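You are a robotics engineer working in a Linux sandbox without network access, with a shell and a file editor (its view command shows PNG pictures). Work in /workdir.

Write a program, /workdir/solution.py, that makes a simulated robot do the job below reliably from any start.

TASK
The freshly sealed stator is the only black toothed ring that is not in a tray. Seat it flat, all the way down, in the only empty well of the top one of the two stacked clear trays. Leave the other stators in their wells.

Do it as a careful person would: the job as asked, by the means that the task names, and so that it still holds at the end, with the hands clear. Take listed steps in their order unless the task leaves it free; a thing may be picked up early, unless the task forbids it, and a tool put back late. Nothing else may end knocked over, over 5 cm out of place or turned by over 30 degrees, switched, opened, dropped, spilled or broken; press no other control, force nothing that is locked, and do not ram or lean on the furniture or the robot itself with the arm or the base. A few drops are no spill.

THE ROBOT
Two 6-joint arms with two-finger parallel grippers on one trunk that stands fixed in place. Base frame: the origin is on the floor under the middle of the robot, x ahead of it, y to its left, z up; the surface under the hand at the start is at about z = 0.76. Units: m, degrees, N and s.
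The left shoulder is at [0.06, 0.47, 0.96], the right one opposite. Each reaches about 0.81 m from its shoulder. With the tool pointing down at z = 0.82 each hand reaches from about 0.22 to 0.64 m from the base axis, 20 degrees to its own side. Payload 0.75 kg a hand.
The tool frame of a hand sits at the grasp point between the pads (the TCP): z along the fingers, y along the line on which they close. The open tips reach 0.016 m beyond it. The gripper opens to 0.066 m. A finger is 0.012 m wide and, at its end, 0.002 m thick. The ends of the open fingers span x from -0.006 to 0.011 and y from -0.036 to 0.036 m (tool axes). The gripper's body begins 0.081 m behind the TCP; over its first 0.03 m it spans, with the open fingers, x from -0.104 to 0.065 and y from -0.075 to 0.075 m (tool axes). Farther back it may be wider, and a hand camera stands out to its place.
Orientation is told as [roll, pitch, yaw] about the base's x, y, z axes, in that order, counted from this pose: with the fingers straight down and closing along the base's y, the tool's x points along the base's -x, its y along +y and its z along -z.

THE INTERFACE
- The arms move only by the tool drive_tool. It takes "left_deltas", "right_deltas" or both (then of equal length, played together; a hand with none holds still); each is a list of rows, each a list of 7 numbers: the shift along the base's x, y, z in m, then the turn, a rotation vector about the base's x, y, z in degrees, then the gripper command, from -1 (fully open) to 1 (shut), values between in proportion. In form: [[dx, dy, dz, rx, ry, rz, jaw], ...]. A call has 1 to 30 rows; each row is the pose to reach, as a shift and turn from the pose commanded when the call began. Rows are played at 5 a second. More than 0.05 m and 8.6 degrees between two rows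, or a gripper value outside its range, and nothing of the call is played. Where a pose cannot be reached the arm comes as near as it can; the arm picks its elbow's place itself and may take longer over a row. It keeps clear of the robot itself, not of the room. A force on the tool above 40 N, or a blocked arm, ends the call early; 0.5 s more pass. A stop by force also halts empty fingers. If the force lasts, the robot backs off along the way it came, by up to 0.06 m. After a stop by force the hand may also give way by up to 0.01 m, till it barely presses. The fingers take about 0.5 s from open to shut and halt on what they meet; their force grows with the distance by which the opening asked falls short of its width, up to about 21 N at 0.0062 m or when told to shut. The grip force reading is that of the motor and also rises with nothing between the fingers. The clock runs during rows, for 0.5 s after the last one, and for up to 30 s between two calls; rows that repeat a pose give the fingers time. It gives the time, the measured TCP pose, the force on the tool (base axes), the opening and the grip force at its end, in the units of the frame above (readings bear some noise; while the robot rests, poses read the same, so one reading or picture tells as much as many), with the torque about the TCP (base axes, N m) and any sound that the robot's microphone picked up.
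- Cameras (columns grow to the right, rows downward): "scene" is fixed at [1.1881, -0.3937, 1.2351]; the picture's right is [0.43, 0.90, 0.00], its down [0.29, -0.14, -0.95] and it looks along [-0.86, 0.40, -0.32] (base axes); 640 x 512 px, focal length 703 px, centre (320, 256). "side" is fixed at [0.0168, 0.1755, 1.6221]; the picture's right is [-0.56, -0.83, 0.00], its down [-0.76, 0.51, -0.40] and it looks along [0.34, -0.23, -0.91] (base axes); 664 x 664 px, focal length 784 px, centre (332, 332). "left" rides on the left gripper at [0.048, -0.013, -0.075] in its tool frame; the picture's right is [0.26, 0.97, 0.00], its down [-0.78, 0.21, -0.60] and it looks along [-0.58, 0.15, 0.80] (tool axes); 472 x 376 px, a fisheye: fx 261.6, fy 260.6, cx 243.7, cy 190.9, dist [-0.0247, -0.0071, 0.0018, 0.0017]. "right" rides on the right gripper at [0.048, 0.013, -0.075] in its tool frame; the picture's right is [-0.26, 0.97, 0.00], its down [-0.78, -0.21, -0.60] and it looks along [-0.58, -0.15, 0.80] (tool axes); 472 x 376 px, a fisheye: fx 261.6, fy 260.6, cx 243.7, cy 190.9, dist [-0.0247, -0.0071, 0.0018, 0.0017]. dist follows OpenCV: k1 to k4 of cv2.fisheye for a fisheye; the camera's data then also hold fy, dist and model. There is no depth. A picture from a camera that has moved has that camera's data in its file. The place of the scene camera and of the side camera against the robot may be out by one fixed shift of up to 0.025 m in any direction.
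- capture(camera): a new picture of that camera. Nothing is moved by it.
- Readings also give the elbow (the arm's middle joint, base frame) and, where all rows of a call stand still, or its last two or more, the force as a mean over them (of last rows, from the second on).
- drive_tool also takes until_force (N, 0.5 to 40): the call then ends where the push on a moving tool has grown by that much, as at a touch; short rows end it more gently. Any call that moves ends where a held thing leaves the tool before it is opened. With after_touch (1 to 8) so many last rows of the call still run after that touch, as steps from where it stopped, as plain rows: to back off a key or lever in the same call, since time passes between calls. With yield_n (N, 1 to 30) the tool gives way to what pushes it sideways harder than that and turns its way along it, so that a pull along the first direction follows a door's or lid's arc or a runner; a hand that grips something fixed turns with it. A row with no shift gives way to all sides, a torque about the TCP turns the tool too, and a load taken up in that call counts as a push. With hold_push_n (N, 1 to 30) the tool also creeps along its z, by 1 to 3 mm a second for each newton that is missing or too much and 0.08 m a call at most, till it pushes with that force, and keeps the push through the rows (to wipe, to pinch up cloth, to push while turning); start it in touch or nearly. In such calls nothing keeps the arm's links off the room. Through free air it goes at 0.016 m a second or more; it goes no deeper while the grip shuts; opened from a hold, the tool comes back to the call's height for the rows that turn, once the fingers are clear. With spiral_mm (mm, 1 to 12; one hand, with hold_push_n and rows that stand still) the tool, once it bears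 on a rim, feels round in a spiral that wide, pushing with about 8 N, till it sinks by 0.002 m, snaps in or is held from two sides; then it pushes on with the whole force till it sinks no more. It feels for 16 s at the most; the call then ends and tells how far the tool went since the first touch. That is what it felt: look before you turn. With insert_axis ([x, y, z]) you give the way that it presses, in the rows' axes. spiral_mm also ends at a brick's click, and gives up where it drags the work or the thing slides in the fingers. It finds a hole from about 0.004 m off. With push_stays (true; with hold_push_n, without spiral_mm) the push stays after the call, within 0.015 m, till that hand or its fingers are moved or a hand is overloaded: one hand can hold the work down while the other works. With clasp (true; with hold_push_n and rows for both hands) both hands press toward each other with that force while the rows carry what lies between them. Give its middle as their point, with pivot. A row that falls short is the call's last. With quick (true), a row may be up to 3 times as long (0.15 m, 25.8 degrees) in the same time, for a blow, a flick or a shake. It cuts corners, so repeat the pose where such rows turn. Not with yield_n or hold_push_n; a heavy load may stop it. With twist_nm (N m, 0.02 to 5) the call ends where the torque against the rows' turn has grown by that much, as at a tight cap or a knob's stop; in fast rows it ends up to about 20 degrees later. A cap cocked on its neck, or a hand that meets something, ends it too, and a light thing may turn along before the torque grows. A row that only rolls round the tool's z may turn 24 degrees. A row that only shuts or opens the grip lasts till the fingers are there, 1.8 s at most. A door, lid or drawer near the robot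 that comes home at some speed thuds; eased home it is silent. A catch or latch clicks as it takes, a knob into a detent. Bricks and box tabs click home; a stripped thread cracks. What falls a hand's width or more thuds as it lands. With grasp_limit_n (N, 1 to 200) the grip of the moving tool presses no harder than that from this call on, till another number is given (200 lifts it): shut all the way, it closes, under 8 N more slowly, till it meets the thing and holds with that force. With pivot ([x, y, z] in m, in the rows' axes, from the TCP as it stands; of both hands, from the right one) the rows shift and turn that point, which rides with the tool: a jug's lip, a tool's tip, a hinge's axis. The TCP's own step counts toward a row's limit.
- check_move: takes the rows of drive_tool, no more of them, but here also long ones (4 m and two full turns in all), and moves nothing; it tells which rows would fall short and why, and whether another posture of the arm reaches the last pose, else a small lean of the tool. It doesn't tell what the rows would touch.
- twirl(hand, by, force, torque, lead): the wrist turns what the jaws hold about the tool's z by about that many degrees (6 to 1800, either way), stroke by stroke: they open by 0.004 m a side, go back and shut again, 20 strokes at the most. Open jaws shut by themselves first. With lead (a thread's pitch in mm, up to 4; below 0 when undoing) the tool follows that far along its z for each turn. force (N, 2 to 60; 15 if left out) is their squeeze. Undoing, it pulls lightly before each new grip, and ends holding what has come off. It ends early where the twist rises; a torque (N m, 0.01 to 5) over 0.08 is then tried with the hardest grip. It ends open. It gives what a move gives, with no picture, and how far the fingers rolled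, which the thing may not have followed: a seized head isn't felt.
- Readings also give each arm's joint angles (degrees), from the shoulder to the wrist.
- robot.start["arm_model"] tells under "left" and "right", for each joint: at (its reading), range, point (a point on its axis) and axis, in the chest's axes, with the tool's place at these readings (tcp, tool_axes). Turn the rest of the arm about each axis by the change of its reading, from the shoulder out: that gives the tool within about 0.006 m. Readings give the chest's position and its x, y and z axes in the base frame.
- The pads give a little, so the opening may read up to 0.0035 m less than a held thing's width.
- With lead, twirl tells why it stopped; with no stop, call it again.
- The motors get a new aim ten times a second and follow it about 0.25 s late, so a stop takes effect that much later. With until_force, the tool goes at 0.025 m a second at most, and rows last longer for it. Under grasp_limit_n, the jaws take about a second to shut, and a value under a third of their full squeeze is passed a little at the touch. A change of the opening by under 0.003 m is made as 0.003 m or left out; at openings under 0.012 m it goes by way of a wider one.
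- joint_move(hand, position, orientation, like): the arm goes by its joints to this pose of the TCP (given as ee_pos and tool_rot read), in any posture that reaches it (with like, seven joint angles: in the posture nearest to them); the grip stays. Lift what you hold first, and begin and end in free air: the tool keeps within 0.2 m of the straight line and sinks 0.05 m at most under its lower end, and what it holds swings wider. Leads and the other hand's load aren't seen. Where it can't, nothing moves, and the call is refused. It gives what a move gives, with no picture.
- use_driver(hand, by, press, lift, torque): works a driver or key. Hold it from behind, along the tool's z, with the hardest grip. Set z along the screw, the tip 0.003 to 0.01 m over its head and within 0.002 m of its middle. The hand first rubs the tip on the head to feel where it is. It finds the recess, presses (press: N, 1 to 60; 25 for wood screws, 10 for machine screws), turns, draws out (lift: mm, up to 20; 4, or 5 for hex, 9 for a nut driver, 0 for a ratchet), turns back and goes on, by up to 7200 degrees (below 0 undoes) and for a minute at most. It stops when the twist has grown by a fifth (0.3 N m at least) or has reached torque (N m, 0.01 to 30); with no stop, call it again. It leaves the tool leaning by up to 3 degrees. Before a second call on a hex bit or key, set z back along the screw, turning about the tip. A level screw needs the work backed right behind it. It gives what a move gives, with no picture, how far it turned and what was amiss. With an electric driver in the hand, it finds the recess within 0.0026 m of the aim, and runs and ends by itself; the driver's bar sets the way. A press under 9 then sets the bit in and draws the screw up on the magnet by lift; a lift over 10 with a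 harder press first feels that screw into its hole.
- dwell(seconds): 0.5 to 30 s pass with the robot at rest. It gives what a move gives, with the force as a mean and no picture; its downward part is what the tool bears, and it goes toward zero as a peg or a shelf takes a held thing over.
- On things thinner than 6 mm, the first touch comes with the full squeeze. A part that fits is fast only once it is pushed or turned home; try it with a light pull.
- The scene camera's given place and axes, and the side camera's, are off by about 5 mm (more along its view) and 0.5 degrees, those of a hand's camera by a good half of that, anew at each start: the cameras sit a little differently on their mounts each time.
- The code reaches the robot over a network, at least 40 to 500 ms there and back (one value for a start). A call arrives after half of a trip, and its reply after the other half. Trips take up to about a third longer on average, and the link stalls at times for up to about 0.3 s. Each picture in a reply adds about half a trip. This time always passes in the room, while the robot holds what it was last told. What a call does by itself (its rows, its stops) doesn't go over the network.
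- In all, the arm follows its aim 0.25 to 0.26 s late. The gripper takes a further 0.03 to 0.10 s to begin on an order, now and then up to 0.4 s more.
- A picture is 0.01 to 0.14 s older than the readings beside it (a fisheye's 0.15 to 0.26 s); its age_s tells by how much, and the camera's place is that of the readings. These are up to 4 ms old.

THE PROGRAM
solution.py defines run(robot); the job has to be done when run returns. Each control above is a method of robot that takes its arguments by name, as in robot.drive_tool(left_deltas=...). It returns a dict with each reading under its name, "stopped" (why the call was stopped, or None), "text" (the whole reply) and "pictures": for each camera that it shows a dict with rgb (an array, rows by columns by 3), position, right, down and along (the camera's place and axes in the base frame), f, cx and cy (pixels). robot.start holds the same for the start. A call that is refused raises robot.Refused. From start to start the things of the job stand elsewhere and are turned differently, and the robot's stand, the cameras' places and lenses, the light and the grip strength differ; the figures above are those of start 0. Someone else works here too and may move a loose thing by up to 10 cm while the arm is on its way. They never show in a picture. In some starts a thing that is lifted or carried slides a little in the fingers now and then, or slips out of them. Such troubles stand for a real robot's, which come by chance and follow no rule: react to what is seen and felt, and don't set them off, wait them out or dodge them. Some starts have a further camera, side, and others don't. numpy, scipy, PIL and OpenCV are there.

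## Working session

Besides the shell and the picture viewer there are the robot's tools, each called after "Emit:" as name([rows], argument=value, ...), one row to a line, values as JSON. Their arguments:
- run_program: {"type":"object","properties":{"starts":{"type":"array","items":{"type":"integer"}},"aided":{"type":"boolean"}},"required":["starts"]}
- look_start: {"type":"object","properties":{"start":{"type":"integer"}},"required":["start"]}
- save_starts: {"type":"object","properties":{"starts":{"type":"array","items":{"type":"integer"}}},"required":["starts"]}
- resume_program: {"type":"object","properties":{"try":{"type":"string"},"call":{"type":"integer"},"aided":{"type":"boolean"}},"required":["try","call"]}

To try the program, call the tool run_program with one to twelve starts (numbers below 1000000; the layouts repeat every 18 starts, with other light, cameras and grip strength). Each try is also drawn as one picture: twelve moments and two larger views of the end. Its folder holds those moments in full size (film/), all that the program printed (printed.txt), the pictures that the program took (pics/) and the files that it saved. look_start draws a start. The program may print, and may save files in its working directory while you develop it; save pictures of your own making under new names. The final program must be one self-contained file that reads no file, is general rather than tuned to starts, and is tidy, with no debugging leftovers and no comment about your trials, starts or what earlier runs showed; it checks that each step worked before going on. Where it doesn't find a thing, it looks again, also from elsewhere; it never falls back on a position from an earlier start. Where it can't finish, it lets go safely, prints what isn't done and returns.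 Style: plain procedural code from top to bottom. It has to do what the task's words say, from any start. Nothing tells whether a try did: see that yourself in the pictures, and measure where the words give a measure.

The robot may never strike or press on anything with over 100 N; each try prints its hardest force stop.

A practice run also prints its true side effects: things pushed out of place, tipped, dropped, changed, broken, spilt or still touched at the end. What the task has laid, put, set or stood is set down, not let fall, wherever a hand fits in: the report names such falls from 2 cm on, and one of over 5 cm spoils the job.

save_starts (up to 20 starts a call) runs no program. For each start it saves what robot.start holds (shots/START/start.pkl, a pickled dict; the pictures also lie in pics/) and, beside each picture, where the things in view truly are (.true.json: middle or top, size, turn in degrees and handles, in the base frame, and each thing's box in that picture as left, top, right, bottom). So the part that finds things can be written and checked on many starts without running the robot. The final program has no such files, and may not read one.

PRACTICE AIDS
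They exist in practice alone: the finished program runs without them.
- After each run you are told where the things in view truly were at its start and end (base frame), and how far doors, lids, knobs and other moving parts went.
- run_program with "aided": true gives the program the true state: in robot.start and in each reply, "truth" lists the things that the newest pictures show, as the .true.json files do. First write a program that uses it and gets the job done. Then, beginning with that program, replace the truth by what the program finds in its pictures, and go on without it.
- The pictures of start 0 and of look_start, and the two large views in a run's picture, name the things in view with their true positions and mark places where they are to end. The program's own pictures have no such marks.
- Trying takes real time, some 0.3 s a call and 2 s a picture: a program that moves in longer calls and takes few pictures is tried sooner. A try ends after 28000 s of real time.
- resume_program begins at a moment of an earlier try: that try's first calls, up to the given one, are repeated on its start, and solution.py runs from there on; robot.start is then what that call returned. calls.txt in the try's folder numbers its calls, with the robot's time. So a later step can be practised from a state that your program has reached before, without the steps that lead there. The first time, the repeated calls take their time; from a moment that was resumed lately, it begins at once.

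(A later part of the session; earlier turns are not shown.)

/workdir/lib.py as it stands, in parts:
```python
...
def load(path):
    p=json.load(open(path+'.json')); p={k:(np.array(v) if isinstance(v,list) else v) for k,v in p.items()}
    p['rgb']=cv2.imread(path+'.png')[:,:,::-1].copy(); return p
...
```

View /workdir/tmp/m.png

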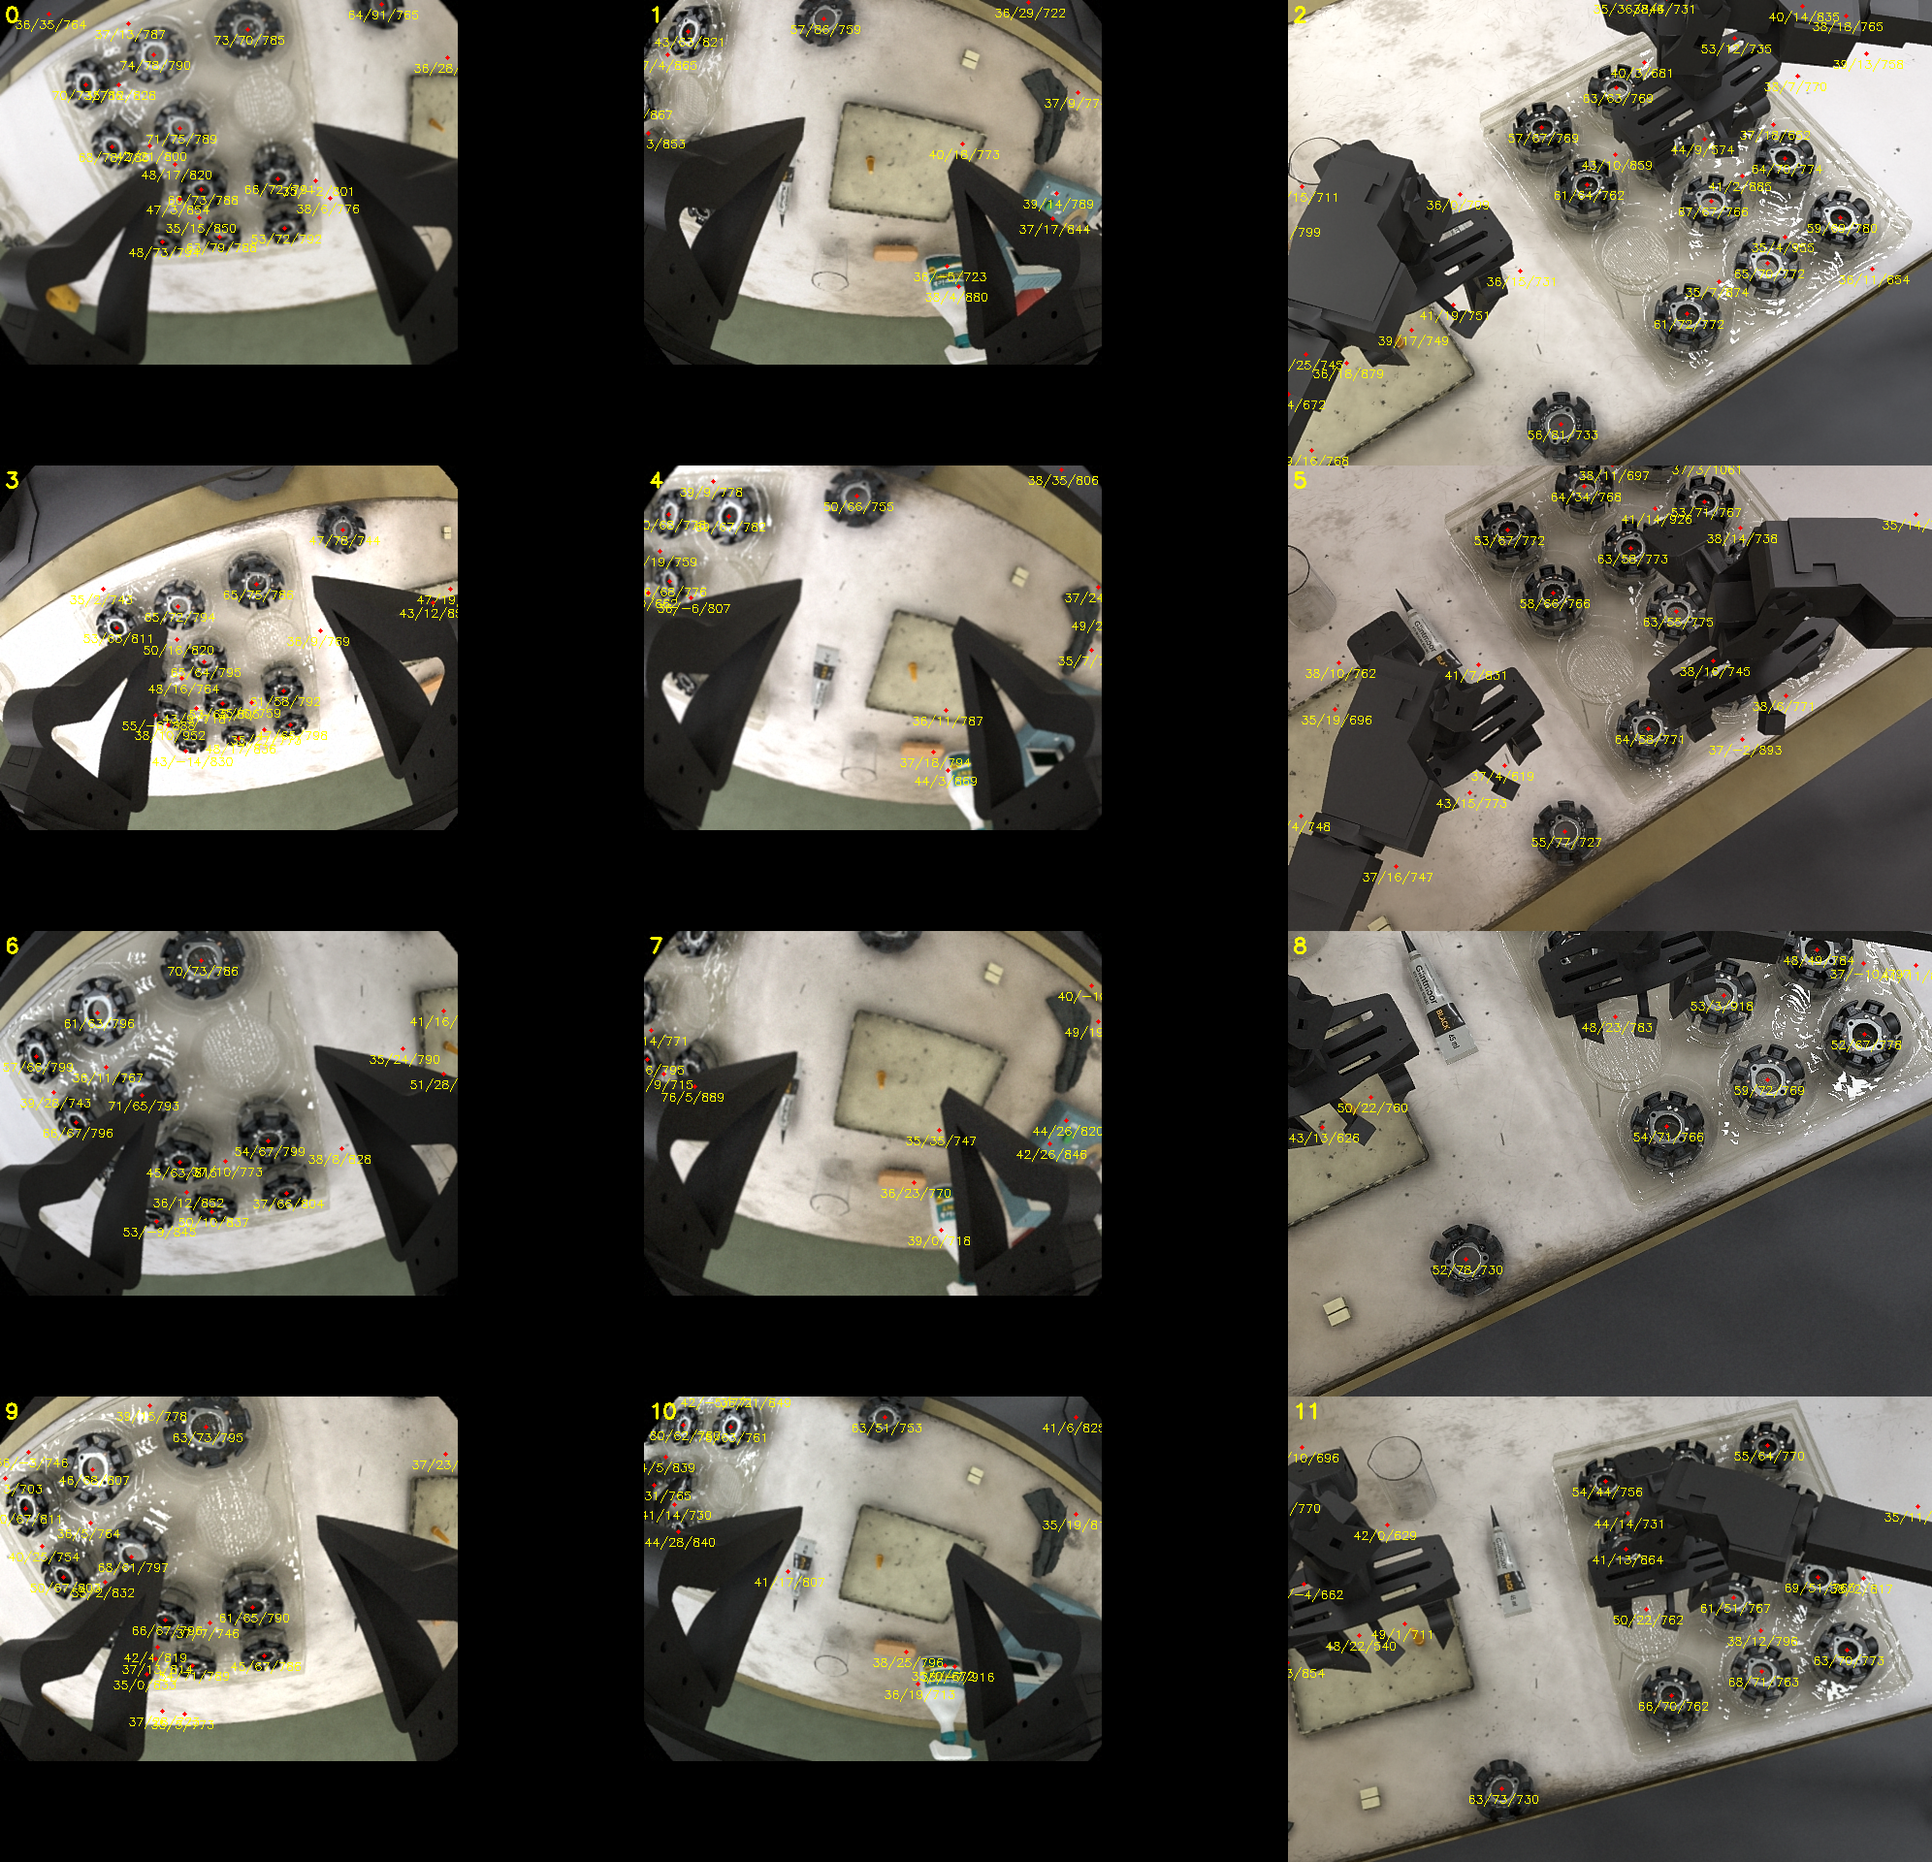

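```bash
cd /workdir; ls -la; echo; cat vision.py
```

```text
total 25088
drwxr-xr-x  7 agent agent     4096 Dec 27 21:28 .
drwxr-xr-x 22 root  root      4096 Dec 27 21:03 ..
-rw-r--r--  1 agent agent 12790609 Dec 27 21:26 D.pkl
-rw-r--r--  1 agent agent 12791164 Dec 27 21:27 D2.pkl
-rw-r--r--  1 agent agent     2293 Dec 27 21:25 camoff.pkl
-rw-r--r--  1 agent agent     2515 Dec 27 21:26 lib.py
-rw-r--r--  1 agent agent     4494 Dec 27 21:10 model.py
-rw-r--r--  1 agent agent      609 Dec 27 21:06 montage.py
-rw-r--r--  1 agent agent     1645 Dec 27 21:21 motion_dev.py
drwxr-xr-x  2 agent agent     4096 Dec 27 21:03 pics
drwxr-xr-x  8 agent agent     4096 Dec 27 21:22 runs
drwxr-xr-x 20 agent agent     4096 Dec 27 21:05 shots
-rw-r--r--  1 agent agent     3016 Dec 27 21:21 solution.py
drwxr-xr-x  3 agent agent     4096 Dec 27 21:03 start0
-rw-r--r--  1 agent agent      647 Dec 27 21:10 t1.py
-rw-r--r--  1 agent agent      689 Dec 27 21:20 t2.py
-rw-r--r--  1 agent agent     1138 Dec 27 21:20 t3.py
-rw-r--r--  1 agent agent     1192 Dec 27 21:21 t4.py
-rw-r--r--  1 agent agent     3150 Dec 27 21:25 t5.py
-rw-r--r--  1 agent agent      486 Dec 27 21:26 t6.py
-rw-r--r--  1 agent agent     1404 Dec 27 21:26 t7.py
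-rw-r--r--  1 agent agent     1847 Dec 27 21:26 t8.py
-rw-r--r--  1 agent agent     1261 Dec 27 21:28 t9.py
drwxr-xr-x  2 agent agent     4096 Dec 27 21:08 tmp
-rw-r--r--  1 agent agent    10126 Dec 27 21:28 vision.py

import cv2
import numpy as np
from scipy.ndimage import map_coordinates, maximum_filter
from scipy.spatial.transform import Rotation

UP = np.array([0.0, 0.0, 1.0])
HUB_TOP = 0.0085
PATCH = 112
TIP = np.array([[-1.6, 0, 16.5], [8.1, 0, 16.5], [8.1, 2, 16.5]]) / 1000
TIP_EDGES = [(TIP[0] + [-0.0126, 0.0035, -0.035], TIP[0]), (TIP[0], TIP[1]),
             (TIP[2], TIP[2] + [0.0069, 0.0157, -0.035])]
FINGER = np.vstack([TIP, np.array([[-28, 7, -57], [-28, 40, -57], [19, 5, -40], [19, 27, -40]]) / 1000])
KNUCKLE = np.array([[23, 5, -42], [23, 27, -42], [27, 6, -52], [27, 27, -52], [18, 6, -75],
                    [18, 31, -75], [-28, 7, -57], [-28, 7, -75]]) / 1000


def turn(vector):
    return Rotation.from_rotvec(vector).as_matrix()


def blur(image, sigma):
    return cv2.GaussianBlur(image, (0, 0), sigma)


def pixels(view, points):
    q = (np.asarray(points) - view["position"]) @ view["axes"]
    if "dist" in view:
        radius = np.hypot(q[..., 0], q[..., 1]) + 1e-9
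        angle = np.arctan2(radius, q[..., 2])
        scale = angle * np.polyval([*view["dist"][::-1], 1.0], angle ** 2) / radius
    else:
        scale = 1 / np.maximum(q[..., 2], 1e-3)
    return np.stack([view["f"] * scale * q[..., 0] + view["cx"],
                     view.get("fy", view["f"]) * scale * q[..., 1] + view["cy"]], -1)


def sample(view, points):
    uv = pixels(view, points).astype(np.float32)
    grey = cv2.remap(view["grey"], uv, None, cv2.INTER_LINEAR)
    return grey, cv2.remap(view["clear"], uv, None, cv2.INTER_NEAREST)


def make_view(picture):
    view = dict(picture)
    view["position"] = np.array(picture["position"], float)
    view["axes"] = np.array([picture["right"], picture["down"], picture["along"]], float).T
    view["grey"] = np.sqrt(np.asarray(picture["rgb"], np.float32).mean(2))
    rows, columns = np.indices(view["grey"].shape)
    lens = np.hypot(columns - view["cx"], rows - view["cy"]) < (262 if "dist" in view else np.inf)
    view["clear"] = lens.astype(np.float32)
    return view


def finger_mask(view, gap):
    """view in the tool frame"""
    mask = np.zeros(view["grey"].shape, np.uint8)
    mix = np.linspace(0, 1, 8)[:, None, None, None]
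    for side in (-1, 1):
        for part in (FINGER, KNUCKLE):
            corners = (part + [0, gap / 2, 0]) * [1, side, 1]
            points = (corners[:, None] * mix + corners[None] * (1 - mix)).reshape(-1, 3)
            cv2.fillConvexPoly(mask, cv2.convexHull(np.round(pixels(view, points)).astype(np.int32)), 1)
    return cv2.dilate(mask, np.ones((7, 7), np.uint8))


def fit_mount(views, gap):
    """views in the tool frame"""
    grey = blur(np.log(np.max([v["grey"] for v in views], 0) ** 2 + 15), 1.0)
    along = np.linspace(0.12, 0.88, 14)[:, None]
    points, ahead, sides = [], [], []
    for side in (-1, 1):
        for a, b in TIP_EDGES:
            points.append((a + (b - a) * along + [0, gap / 2, 0]) * [1, side, 1])
            ahead.append(points[-1] + (b - a) * [1, side, 1] * 0.01)
            sides.append(np.full((len(along), 1), side))
    points, ahead, sides = np.vstack(points), np.vstack(ahead), np.vstack(sides)
    shift = np.zeros(3)
    for reach in (16, 12, 8, 5, 3, 2):
        uv = pixels(views[0], points - shift)
        way = pixels(views[0], ahead - shift) - uv
        out = sides * way[:, ::-1] * [1, -1] / np.linalg.norm(way, axis=1)[:, None]
        steps = np.arange(-reach, reach + 0.05, 0.1)
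        line = uv[:, None] + steps[:, None] * out[:, None]
        rise = [map_coordinates(grey, (line + s * out[:, None]).T[::-1], order=1).T for s in (1, -1)]
        rise = rise[0] - rise[1]
        miss, trust = steps[rise.argmax(1)], np.clip(rise.max(1) / 0.4 - 0.4, 0, 1)
        slope = np.stack([((pixels(views[0], points - shift - d) - uv) * out).sum(1) for d in np.eye(3) * 0.001], 1)
        step = np.zeros(3)
        for _ in range(10):
            weight = trust / np.hypot(1, (miss - slope @ step) / (0.3 * reach))
            step = np.linalg.lstsq(np.vstack([slope * weight[:, None], np.eye(3) * 0.2]),
                                   np.r_[miss * weight, -shift * 200], rcond=None)[0]
        shift = shift + step * 0.001
    return shift, np.mean((np.abs(miss) < 1) & (trust > 0.3))


def stator_slices():
    y, x = np.indices((257, 257), np.float32) / 2 - 64
    r, angle = np.hypot(x, y), np.arctan2(y, x)
    folded = (angle + np.pi / 8) % (np.pi / 4) - np.pi / 8
    u, v = r * np.cos(folded), np.abs(r * np.sin(folded))
    wound = np.abs(angle) < np.pi / 8
    ear_u, ear_v = np.abs(r * np.cos(angle + 3 * np.pi / 8)), np.abs(r * np.sin(angle + 3 * np.pi / 8))
    ear = np.hypot(ear_u - 20.1, ear_v)
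    plate = (r < 18.2) | (ear < 4.2) | ((0.73 * ear_u + 0.68 * ear_v < 18.2) & (ear_u > 10) & (ear_u < 20))
    hub, core = (u < 26) & (r > 14), ~wound & (v < 5.1) & (u > 25) & (r < 38)
    shoe = ~wound & (r > 36.9) & (r < 40) & (v < 10.3)
    slices = [(0.0, np.dstack([12 + 1.7 * (r < 28) - 5.4 / (1 + np.exp((r - 38) / 3)), 1 + 0 * r]))]
    for z in (0.5, 3, 5.5, 8, 10.5, 13, 15.5, 18, 20, 21.5, 24, 26):
        shade = np.zeros_like(r)
        shade[wound & (u > 25) & (u < 39.8) & (np.hypot(v, z - 13) < 12.6)] = 6.1
        if 5 < z < 21:
            shade[hub | core] = 4.3
            shade[hub & (r < 17)] = 6.0
        if z == 21.5:
            shade[hub | core] = 6.5
            shade[hub & plate] = 10.6
            shade[ear < 2.3] = 2.6
        shade[shoe] = 6.4 if z == 26 else 4.3
        shade[shoe & (r > 38.7) & (2 < z < 22)] = 9.5
        slices.append((z, np.dstack([shade, shade > 0])))
    return [((z - 13) / 1000, blur(layer.astype(np.float32), 0.9)[::2, ::2].copy()) for z, layer in slices]


SLICES = stator_slices()


def draw_stator(lens, place, axes):
    image = 0
    for height, layer in SLICES:
        origin = place + axes @ [-0.064, -0.064, height]
        warp = lens @ np.column_stack([axes[:, 0] / 1000, axes[:, 1] / 1000, origin])
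        seen = cv2.warpPerspective(layer, warp, (PATCH, PATCH), borderMode=cv2.BORDER_REPLICATE)
        image = image * (1 - seen[..., 1]) + seen[..., 0]
    return image


def fit_stator(view, place, axes, find_yaw=False, tilt=0.0, stages=(2.5, 1.5, 0.8), radius=48):
    eye = view["position"]
    score = cover = 0.0
    for number, sigma in enumerate(stages):
        distance = np.linalg.norm(place - eye)
        sight = (place - eye) / distance
        across = np.cross(view["axes"][:, 1], sight)
        across /= np.linalg.norm(across)
        frame = np.array([across, np.cross(sight, across), sight])
        lens = np.array([[distance * 1000, 0, PATCH / 2], [0, distance * 1000, PATCH / 2], [0, 0, 1]]) @ frame
        down, right = np.indices((PATCH, PATCH)) - PATCH / 2
        grey, clear = sample(view, place + np.dstack([right, down]) @ frame[:2] / 1000)
        disc = np.hypot(down, right) < radius
        clear = clear * disc
        used = clear > 0
        cover = used.sum() / disc.sum()
        if cover < 0.25:
            return dict(place=place, axes=axes, score=0.0, cover=cover)
        near, wide = blur(clear, sigma) + 1e-6, blur(clear, 3 + 2 * sigma) + 1e-6

        def detail(image):
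            image = (image * clear).astype(np.float32)
            return (blur(image, sigma) / near - blur(image, 3 + 2 * sigma) / wide)[used]

        def model(move):
            drawn = draw_stator(lens, place + move[:3] @ frame - eye, turn(move[3:]) @ axes)
            return detail(blur(drawn, 1100 * distance / view["f"]))

        seen = detail(grey)
        if find_yaw and number == min(1, len(stages) - 1):
            spins = [np.r_[0, 0, 0, axes[:, 2] * a] for a in np.radians(np.arange(0, 360, 9))]
            axes = turn(max(spins, key=lambda m: np.corrcoef(seen, model(m))[0, 1])[3:]) @ axes
        unit = np.diag([0.0005, 0.0005, 0.01 * distance, 0.02, 0.02, 0.02])
        unit[3:, 3:] = 0.02 * axes.T
        free = [0, 1, 2]
        if number > 0 or not find_yaw:
            free += [5] + ([3, 4] if tilt else [])
        unit = unit[free]
        drawn = model(np.zeros(6))
        slopes = np.stack([model(u) - drawn for u in unit], 1)
        total = np.zeros(len(free))
        for _ in range(4):
            weight = np.ones(len(seen))
            basis = np.column_stack([slopes, drawn])
            for _ in range(2):
                step = np.linalg.lstsq(basis * weight[:, None], seen * weight, rcond=None)[0]
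                weight = 1 / np.hypot(1, (seen - basis @ step) / (0.7 * seen.std() + 1e-6))
            total += np.clip(step[:-1] / max(step[-1], 0.2), -5, 5)
            drawn = model(total @ unit)
        move = total @ unit
        place, axes = place + move[:3] @ frame, turn(move[3:]) @ axes
        score = float(np.corrcoef(seen, drawn)[0, 1])
    return dict(place=place, axes=axes, score=score, cover=cover)


def ring_spots(view, height, middle=(0.45, 0.0), half=(0.4, 0.62)):
    step = 0.002
    xs, ys = (np.arange(m - h, m + h, step) for m, h in zip(middle, half))
    grid = np.stack([*np.meshgrid(xs, ys, indexing="ij"), np.full((len(xs), len(ys)), height)], -1)
    grey, clear = sample(view, grid)
    clear = clear * (height < view["position"][2]) * (np.linalg.norm(grid - view["position"], axis=2) < 1.4)
    r = np.hypot(*(np.indices((49, 49)) - 24)) * 2
    window = ((r > 12) & (r < 47)).astype(np.float32)
    shape = np.interp(r, [12, 14, 17, 21, 36, 44], [0, 1, 1, -0.6, -0.6, 0.2]).astype(np.float32)
    window *= np.minimum(1, (16 / np.maximum(r, 1)) ** 2).astype(np.float32)

    def mean(image, kernel):
        return cv2.filter2D(image * clear, -1, kernel * window / window.sum(), borderType=cv2.BORDER_CONSTANT)

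    share = mean(clear, 1) + 1e-6
    g, s = mean(grey, 1) / share, mean(clear, shape) / share
    spread = (mean(grey ** 2, 1) / share - g ** 2 + 0.15) * (mean(clear, shape ** 2) / share - s ** 2)
    match = (mean(grey, shape) / share - g * s) / np.sqrt(np.maximum(spread, 1e-6)) * (share > 0.45)
    peaks = np.argwhere((match == maximum_filter(match, 25)) & (match > 0.35))
    return sorted(((match[i, j], grid[i, j]) for i, j in peaks), key=lambda spot: -spot[0])
```

```bash
cd /workdir; cat motion_dev.py; echo ------; cat lib.py; echo ------; cat t9.py; echo -----; cat montage.py; echo ----; tail -80 solution.py
```

```text
import numpy as np, pickle, cv2
from scipy.spatial.transform import Rotation as Rot
BASE=np.diag([-1.,1,-1])
def tool(rpy): return Rot.from_euler('xyz',rpy,degrees=True).as_matrix()@BASE
S={}; LOG=[]
def note(r):
    S.update({k:v for k,v in r.items() if k not in('pictures',)}); return r
def pose(h): return np.array(S[h+'_ee_pos']),tool(S[h+'_tool_rot'])
def drive(robot,h,d,w=(0,0,0),step=0.025,hold=1,**k):
    d=np.array(d,float); w=np.array(w,float)
    n=int(min(28,max(np.ceil(np.linalg.norm(d)/step),np.ceil(np.linalg.norm(w)/7),1)))
    jaw=float(np.clip(1-S[h+'_gap']/0.033,-1,1))
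    rows=[list(d*(i+1)/n)+list(w*(i+1)/n)+[jaw] for i in range(n)]
    rows+=[rows[-1]]*hold
    r=note(robot.drive_tool(**{h+'_deltas':rows},**k))
    if r['stopped']: print('  stopped:',r['stopped'])
    return r
def go(robot,h,p,R,tol=0.003,tries=3,**k):
    for i in range(tries):
        P,Q=pose(h); d=np.array(p)-P; w=Rot.from_matrix(R@Q.T).as_rotvec(degrees=True)
        if np.linalg.norm(d)<tol and np.linalg.norm(w)<1.5: break
        drive(robot,h,d,w,**k)
def jaws(robot,h,gap,**k):
    S[h+'_gap']=gap; return drive(robot,h,(0,0,0),hold=3,**k)
def snap(robot,c,tag=''):
    r=robot.capture(camera=c); p=r['pictures'][c]
    LOG.append(dict(tag=tag,cam=c,pic=p,truth=r.get('truth'),S={k:v for k,v in S.items() if k not in('truth','arm_model')})); return p
def show(h,t=''): print(t,h,S[h+'_ee_pos'],S[h+'_tool_rot'],'F',S[h+'_force'],'gap',S[h+'_finger_gap'],S[h+'_finger_force'])
def thing(T,n): return [t for t in T if n in t['name']][0]
def begin(robot):
    S.clear(); LOG.clear(); note(robot.start); S['left_gap']=S['right_gap']=0.066
------
import numpy as np, cv2, json, pickle
from scipy.spatial.transform import Rotation as Rot
def load(path):
    p=json.load(open(path+'.json')); p={k:(np.array(v) if isinstance(v,list) else v) for k,v in p.items()}
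    p['rgb']=cv2.imread(path+'.png')[:,:,::-1].copy(); return p
def axes(p): return np.array([p['right'],p['down'],p['along']],float).T
def pix(p,q):
    q=np.asarray(q,float)
    if 'dist' in p:
        r=np.hypot(q[...,0],q[...,1])+1e-12; t=np.arctan2(r,q[...,2]); k=p['dist']; t2=t*t
        s=t*(1+t2*(k[0]+t2*(k[1]+t2*(k[2]+t2*k[3]))))/r
    else: s=1/np.maximum(q[...,2],1e-6)
    return np.stack([p['f']*s*q[...,0]+p['cx'],p.get('fy',p['f'])*s*q[...,1]+p['cy']],-1)
def proj(p,P): return pix(p,(np.asarray(P)-p['position'])@axes(p))
def ortho(p,c,z,half,res):
    g=np.arange(-half,half,res); X,Y=np.meshgrid(g,-g)
    uv=proj(p,np.stack([X+c[0],Y+c[1],0*X+z],-1)).astype(np.float32)
    return cv2.remap(p['rgb'],uv[...,0],uv[...,1],cv2.INTER_CUBIC)
def gam(i,g=0.6): return ((i/255.)**g*255).astype(np.uint8)
BASE=np.diag([-1.,1,-1])
def tool(rpy): return Rot.from_euler('xyz',rpy,degrees=True).as_matrix()@BASE
def fk(m,q):
    R=np.eye(3); t=np.array([0,0,0.96]); ax=[];pt=[]
    for k in range(7):
        a=np.array(m['axis'][k]); 
        if not a.any(): continue
        a=a/np.linalg.norm(a); p=np.array(m['point'][k])
        ax.append(R@a); pt.append(R@p+t)
        S=Rot.from_rotvec(a*np.radians(q[k]-m['at'][k])).as_matrix()
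        t=t+R@(p-S@p); R=R@S
    P=R@m['tcp']+t
    J=np.array([np.r_[np.cross(a,P-p),a] for a,p in zip(ax,pt)]).T
    return P,R@np.array(m['tool_axes']).T,J
CAM={'left':(np.array([0.0482,-0.013,-0.075]),np.array([[0.2563,0.9667,0],[-0.7753,0.2056,-0.5973],[-0.5773,0.1531,0.802]]).T),
 'right':(np.array([0.0482,0.013,-0.075]),np.array([[-0.2563,0.9667,0],[-0.7753,-0.2056,-0.5973],[-0.5773,-0.1531,0.802]]).T)}
FINGER=np.array([[-1.6,0,16.5],[8.1,0,16.5],[8.1,2,16.5],[-28,7,-57],[19,27,-40],[19,5,-40],[-28,40,-57]])/1000
KNUCKLE=np.array([[23,5,-42],[23,27,-42],[27,6,-52],[27,27,-52],[18,6,-75],[18,31,-75],[-28,7,-57],[-28,7,-75]])/1000
def fmask(p,h,gap,off,grow=3):
    c,A=CAM[h]; m=np.zeros(p['rgb'].shape[:2],np.uint8); f=np.linspace(0,1,8)[:,None,None,None]
    for sg in (-1,1):
      for F in (FINGER,KNUCKLE):
        q=(F+[0,gap/2,0])*[1,sg,1]; q=(q[:,None]*f+q[None]*(1-f)).reshape(-1,3)
        cv2.fillConvexPoly(m,cv2.convexHull(np.round(pix(p,(q-c-off)@A)).astype(np.int32)),1)
    return cv2.dilate(m,np.ones((2*grow+1,)*2,np.uint8))
------
from vision import *; import lib,pickle,time; from montage import montage
np.set_printoptions(linewidth=200,suppress=True,precision=2)
off=pickle.load(open('camoff.pkl','rb'))
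def toolview(p,h,shift=0):
    v=make_view(p); v['position']=lib.CAM[h][0]+shift; v['axes']=lib.CAM[h][1]; return v
if __name__=='__main__':
  for i in range(18):
    s=pickle.load(open(f'shots/{i}/start.pkl','rb'))
    for h in ('left','right'):
        sh,q=fit_mount([toolview(s['pictures'][h],h)],0.066); print(i,h,sh*1000-off[(i,h)],round(q,2))
  ims=[]
  for i in (0,1,4,5):
    s=pickle.load(open(f'shots/{i}/start.pkl','rb'))
    for c in ('right','left','side'):
        v=make_view(s['pictures'][c]); im=v['rgb'][:,:,::-1].copy(); t0=time.time()
        if c!='side':
            v['clear']*=1-finger_mask(toolview(s['pictures'][c],c,off[(i,c)]/1000),0.066)
        for m,p in ring_spots(v,0.80):
            f=fit_stator(v,p-UP*HUB_TOP,np.eye(3),True)
            u=pixels(v,f['place']+UP*HUB_TOP).astype(int); cv2.circle(im,tuple(u),2,(0,0,255),-1)
            cv2.putText(im,'%d/%d/%d'%(m*100,f['score']*100,f['place'][2]*1000),tuple(u+[-35,15]),0,0.4,(0,255,255))
        print(i,c,time.time()-t0)
        ims.append(im[:480])
  cv2.imwrite('tmp/m.png',montage(ims,3,1))
-----
import sys, cv2, numpy as np
def montage(files, cols, scale=1.0, labels=None):
    ims=[cv2.imread(f) if isinstance(f,str) else f for f in files]
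    h=max(i.shape[0] for i in ims); w=max(i.shape[1] for i in ims)
    rows=(len(ims)+cols-1)//cols
    out=np.zeros((rows*h,cols*w,3),np.uint8)
    for k,i in enumerate(ims):
        i=i.copy()
        cv2.putText(i,str(labels[k] if labels else k),(5,22),0,0.7,(0,255,255),2)
        out[k//cols*h:k//cols*h+i.shape[0],k%cols*w:k%cols*w+i.shape[1]]=i
    return cv2.resize(out,None,fx=scale,fy=scale,interpolation=cv2.INTER_AREA if scale<1 else cv2.INTER_CUBIC)
----
import numpy as np, pickle, cv2
from scipy.spatial.transform import Rotation as Rot
BASE=np.diag([-1.,1,-1])
def tool(rpy): return Rot.from_euler('xyz',rpy,degrees=True).as_matrix()@BASE
S={}; LOG=[]
def note(r):
    S.update({k:v for k,v in r.items() if k not in('pictures',)}); return r
def pose(h): return np.array(S[h+'_ee_pos']),tool(S[h+'_tool_rot'])
def drive(robot,h,d,w=(0,0,0),step=0.025,hold=1,**k):
    d=np.array(d,float); w=np.array(w,float)
    n=int(min(28,max(np.ceil(np.linalg.norm(d)/step),np.ceil(np.linalg.norm(w)/7),1)))
    jaw=float(np.clip(1-S[h+'_gap']/0.033,-1,1))
    rows=[list(d*(i+1)/n)+list(w*(i+1)/n)+[jaw] for i in range(n)]
    rows+=[rows[-1]]*hold
    r=note(robot.drive_tool(**{h+'_deltas':rows},**k))
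    if r['stopped']: print('  stopped:',r['stopped'])
    return r
def go(robot,h,p,R,tol=0.003,tries=3,**k):
    for i in range(tries):
        P,Q=pose(h); d=np.array(p)-P; w=Rot.from_matrix(R@Q.T).as_rotvec(degrees=True)
        if np.linalg.norm(d)<tol and np.linalg.norm(w)<1.5: break
        drive(robot,h,d,w,**k)
def jaws(robot,h,gap,**k):
    S[h+'_gap']=gap; return drive(robot,h,(0,0,0),hold=3,**k)
def snap(robot,c,tag=''):
    r=robot.capture(camera=c); p=r['pictures'][c]
    LOG.append(dict(tag=tag,cam=c,pic=p,truth=r.get('truth'),S={k:v for k,v in S.items() if k not in('truth','arm_model')})); return p
def show(h,t=''): print(t,h,S[h+'_ee_pos'],S[h+'_tool_rot'],'F',S[h+'_force'],'gap',S[h+'_finger_gap'],S[h+'_finger_force'])
def thing(T,n): return [t for t in T if n in t['name']][0]
def begin(robot):
    S.clear(); LOG.clear(); note(robot.start); S['left_gap']=S['right_gap']=0.066
def run(robot):
    begin(robot)
    T=robot.start['truth']
    st=np.array(thing(T,'sealed')['centre']); we=np.array(thing(T,'empty')['top'])
    go(robot,'right',[0.28,-0.35,1.02],tool([0,0,0]),0.02)
    for d,rpy in (([0,0,0.15],[0,0,0]),([0,0.02,0.08],[0,0,0]),([0,0.025,0.045],[0,0,-20]),([0.0,-0.025,0.045],[0,0,-60]),([0.01,0.0,0.05],[0,-25,0]),([0.0,0.0,0.05],[0,20,30]),([0,0,0.05],[-20,0,-90])):
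        go(robot,'left',st+d,tool(rpy)); show('left'); snap(robot,'left','stator')
    go(robot,'left',[0.27,0.22,0.88],tool([0,0,0]),0.01)
    go(robot,'left',[0.27,0.22,0.82],tool([0,0,-45]),0.01)
    for g in (0.066,0.05,0.04,0.027,0.0):
        jaws(robot,'left',g); show('left'); snap(robot,'left','finger')
    jaws(robot,'left',0.066)
    go(robot,'left',[0.27,0.3,1.0],tool([0,0,0]),0.02)
    for d,rpy in (([-0.1,-0.1,0.28],[0,0,0]),([0,-0.1,0.28],[0,20,0]),([0,0,0.2],[0,20,0]),([0,0,0.13],[0,0,0]),([0,0.025,0.09],[0,0,0]),([0,-0.025,0.09],[0,0,0]),([0,0,0.09],[0,0,45]),([0,0,0.09],[0,0,-45]),([0,0,0.09],[0,25,0]),([0,0,0.07],[0,-20,0])):
        go(robot,'right',we+d,tool(rpy)); show('right'); snap(robot,'right','tray')
    go(robot,'right',[we[0]-0.03,we[1]+0.1,0.88],tool([0,0,30]),0.01)
    for g in (0.066,0.05,0.04,0.027,0.0):
        jaws(robot,'right',g); show('right'); snap(robot,'right','finger')
    pickle.dump(LOG,open('log.pkl','wb'))
```

View /workdir/start0/pics/000_side.png

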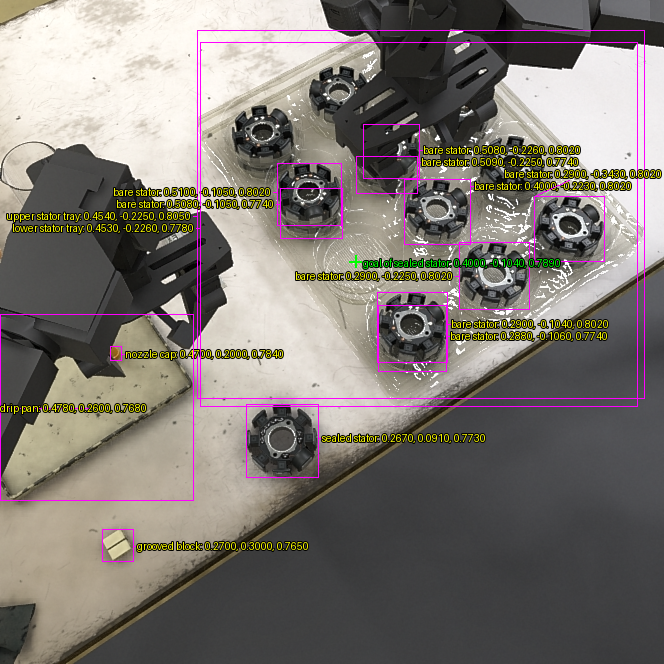

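```bash
cd /workdir; python3 -c "
import pickle
L=pickle.load(open('runs/004_start0/log.pkl','rb'))
for i,e in enumerate(L): print(i,e['tag'],e['cam'],e['S'][e['cam']+'_ee_pos'],e['S'][e['cam']+'_tool_rot'])
for t in L[12]['truth']: print(t)
print(L[12]['pic'].keys())
print(L[12]['S'].keys())
print(L[12]['S']['text'])
"; ls runs runs/004_start0
```

```text
0 stator left [0.267, 0.091, 0.9234] [-0.3, -0.4, 0.1]
1 stator left [0.2658, 0.1105, 0.8541] [0.1, -0.1, -0.3]
2 stator left [0.2669, 0.116, 0.8178] [0.1, 0.4, -19.8]
3 stator left [0.266, 0.0665, 0.8162] [-0.1, 0.1, -60.3]
4 stator left [0.2754, 0.091, 0.8207] [0.6, -24.9, 0.0]
5 stator left [0.2661, 0.0918, 0.8234] [0.4, 20.0, 30.4]
6 stator left [0.2694, 0.0907, 0.8227] [-21.2, 0.8, -90.0]
7 finger left [0.2698, 0.2216, 0.8197] [0.0, 0.3, -44.5]
8 finger left [0.2696, 0.2216, 0.8194] [0.2, 0.3, -44.7]
9 finger left [0.269, 0.221, 0.8189] [0.0, 0.1, -44.7]
10 finger left [0.2688, 0.2211, 0.8186] [0.1, 0.1, -44.6]
11 finger left [0.2684, 0.222, 0.8185] [0.1, 0.4, -44.6]
12 tray right [0.3012, -0.2037, 1.0688] [-0.3, -0.1, -0.1]
13 tray right [0.4017, -0.2031, 1.064] [-0.3, 20.6, -0.2]
14 tray right [0.4012, -0.1035, 0.9885] [0.1, 19.5, -0.2]
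15 tray right [0.3986, -0.1035, 0.9181] [0.0, 0.1, 0.2]
16 tray right [0.4008, -0.079, 0.8779] [-0.1, -0.4, -0.1]
17 tray right [0.4003, -0.128, 0.8799] [0.3, -0.1, 0.1]
18 tray right [0.3979, -0.104, 0.8796] [-0.1, 0.3, 45.7]
19 tray right [0.3999, -0.1043, 0.8719] [-0.8, 0.1, -44.7]
20 tray right [0.3994, -0.104, 0.8775] [0.0, 25.2, 0.1]
21 tray right [0.3994, -0.1033, 0.8587] [0.0, -20.0, 0.0]
22 finger right [0.3681, -0.0033, 0.8804] [0.2, 0.2, 30.3]
23 finger right [0.3682, -0.0031, 0.8803] [0.3, 0.1, 30.3]
24 finger right [0.3682, -0.003, 0.8803] [0.3, 0.1, 30.3]
25 finger right [0.3683, -0.003, 0.8803] [0.3, 0.1, 30.3]
26 finger right [0.3683, -0.0029, 0.8802] [0.3, 0.1, 30.3]
{'name': 'sealed stator', 'centre': [0.27, 0.092, 0.773], 'size': [0.08, 0.08, 0.026], 'yaw': -162.0, 'tilt': 0, 'foot_top_z': [0.76, 0.786]}
{'name': 'upper tray empty well', 'top': [0.4, -0.104, 0.789], 'size': [0.086, 0.086], 'yaw': -90.0}
{'name': 'grooved block', 'centre': [0.27, 0.3, 0.765], 'size': [0.022, 0.025, 0.01], 'yaw': -90.0, 'tilt': 0, 'foot_top_z': [0.76, 0.77]}
{'name': 'bare stator', 'centre': [0.29, -0.225, 0.802], 'size': [0.08, 0.08, 0.026], 'yaw': -90.0, 'tilt': 0, 'foot_top_z': [0.789, 0.815]}
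{'name': 'bare stator', 'centre': [0.4, -0.223, 0.802], 'size': [0.08, 0.08, 0.026], 'yaw': -90.0, 'tilt': 0, 'foot_top_z': [0.789, 0.815]}
{'name': 'bare stator', 'centre': [0.29, -0.104, 0.802], 'size': [0.08, 0.08, 0.026], 'yaw': -90.0, 'tilt': 0, 'foot_top_z': [0.789, 0.815]}
{'name': 'bare stator', 'centre': [0.29, -0.343, 0.802], 'size': [0.08, 0.08, 0.026], 'yaw': -90.0, 'tilt': 0, 'foot_top_z': [0.789, 0.815]}
{'name': 'rag', 'centre': [0.311, 0.499, 0.769], 'corners': [[0.399, 0.51, 0.766], [0.377, 0.562, 0.76], [0.221, 0.45, 0.764], [0.265, 0.4, 0.762]], 'top_z': 0.785, 'own_corners': [[0.231, 0.51, 0.761], [0.24, 0.42, 0.767], [0.399, 0.51, 0.766], [0.377, 0.562, 0.76]], 'lies_open': 0.59}
{'name': 'upper stator tray', 'centre': [0.454, -0.225, 0.805], 'size': [0.381, 0.461, 0.036], 'yaw': -90.0, 'tilt': 0, 'foot_top_z': [0.787, 0.823]}
{'name': 'bare stator', 'centre': [0.288, -0.106, 0.774], 'size': [0.08, 0.08, 0.026], 'yaw': -109.0, 'tilt': 0, 'foot_top_z': [0.761, 0.787]}
{'name': 'nozzle cap', 'centre': [0.47, 0.2, 0.784], 'size': [0.014, 0.014, 0.04], 'yaw': -90.0, 'tilt': 0, 'foot_top_z': [0.764, 0.804]}
{'name': 'bare stator', 'centre': [0.4, -0.343, 0.802], 'size': [0.08, 0.08, 0.026], 'yaw': -90.0, 'tilt': 0, 'foot_top_z': [0.789, 0.815]}
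{'name': 'drip pan', 'centre': [0.478, 0.26, 0.768], 'size': [0.235, 0.2, 0.016], 'yaw': -89.0, 'tilt': 0, 'foot_top_z': [0.76, 0.776]}
{'name': 'bare stator', 'centre': [0.289, -0.346, 0.774], 'size': [0.08, 0.08, 0.026], 'yaw': 165.0, 'tilt': 0, 'foot_top_z': [0.761, 0.787]}
{'name': 'lower stator tray', 'centre': [0.453, -0.226, 0.778], 'size': [0.381, 0.461, 0.036], 'yaw': -90.0, 'tilt': 0, 'foot_top_z': [0.76, 0.796]}
{'name': 'bare stator', 'centre': [0.508, -0.226, 0.802], 'size': [0.08, 0.08, 0.026], 'yaw': -165.0, 'tilt': 0, 'foot_top_z': [0.789, 0.815]}
dict_keys(['position', 'right', 'down', 'along', 'f', 'cx', 'cy', 'fy', 'dist', 'model', 'age_s', 'rgb'])
dict_keys(['stopped', 'text', 'time', 'left_ee_pos', 'left_tool_rot', 'left_force', 'left_wrist_torque', 'left_finger_gap', 'left_finger_force', 'left_joint angles', 'left_elbow', 'right_ee_pos', 'right_tool_rot', 'right_force', 'right_wrist_torque', 'right_finger_gap', 'right_finger_force', 'right_joint angles', 'right_elbow', 'chest position', 'chest axes', 'left_gap', 'right_gap', "right joints allow a turn about the tool's z of", "left joints allow a turn about the tool's z of", 'left_mean force', 'right_mean force'])
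time: 51.8
left_ee_pos: [0.2709, 0.2997, 1.001]
left_tool_rot: [0.2, -0.2, 0.2]
left_force: [2.9, -4.0, -5.2]
left_wrist_torque: [-0.02, -0.14, -0.06]
left_finger_gap: 0.0659
left_finger_force: 0.1
left_joint angles: [39.1, -15.4, 0.0, 117.7, -0.2, 77.7, 39.3]
left_elbow: [0.0428, 0.4839, 1.2649]
right_ee_pos: [0.3012, -0.2037, 1.0688]
right_tool_rot: [-0.3, -0.1, -0.1]
right_force: [-9.2, -9.9, -8.8]
right_wrist_torque: [0.24, -0.26, 0.04]
right_finger_gap: 0.0659
right_finger_force: 0.0
right_joint angles: [48.0, 0.1, 0.0, 88.2, -0.3, 91.9, 48.0]
right_elbow: [0.1, -0.425, 1.2599]
right joints allow a turn about the tool's z of: [120.0, -220.0]
chest position: [0.0001, 0.0, 0.9599]
chest axes: [[1.0, 0.0, 0.0], [0.0, 1.0, 0.0], [0.0, 0.0, 1.0]]
runs:
002_start2
003_start2
003_start5
004_start0
004_start13
004_start7

runs/004_start0:
calls.txt
film
film.png
log.pkl
pics
printed.txt
solution.py
```

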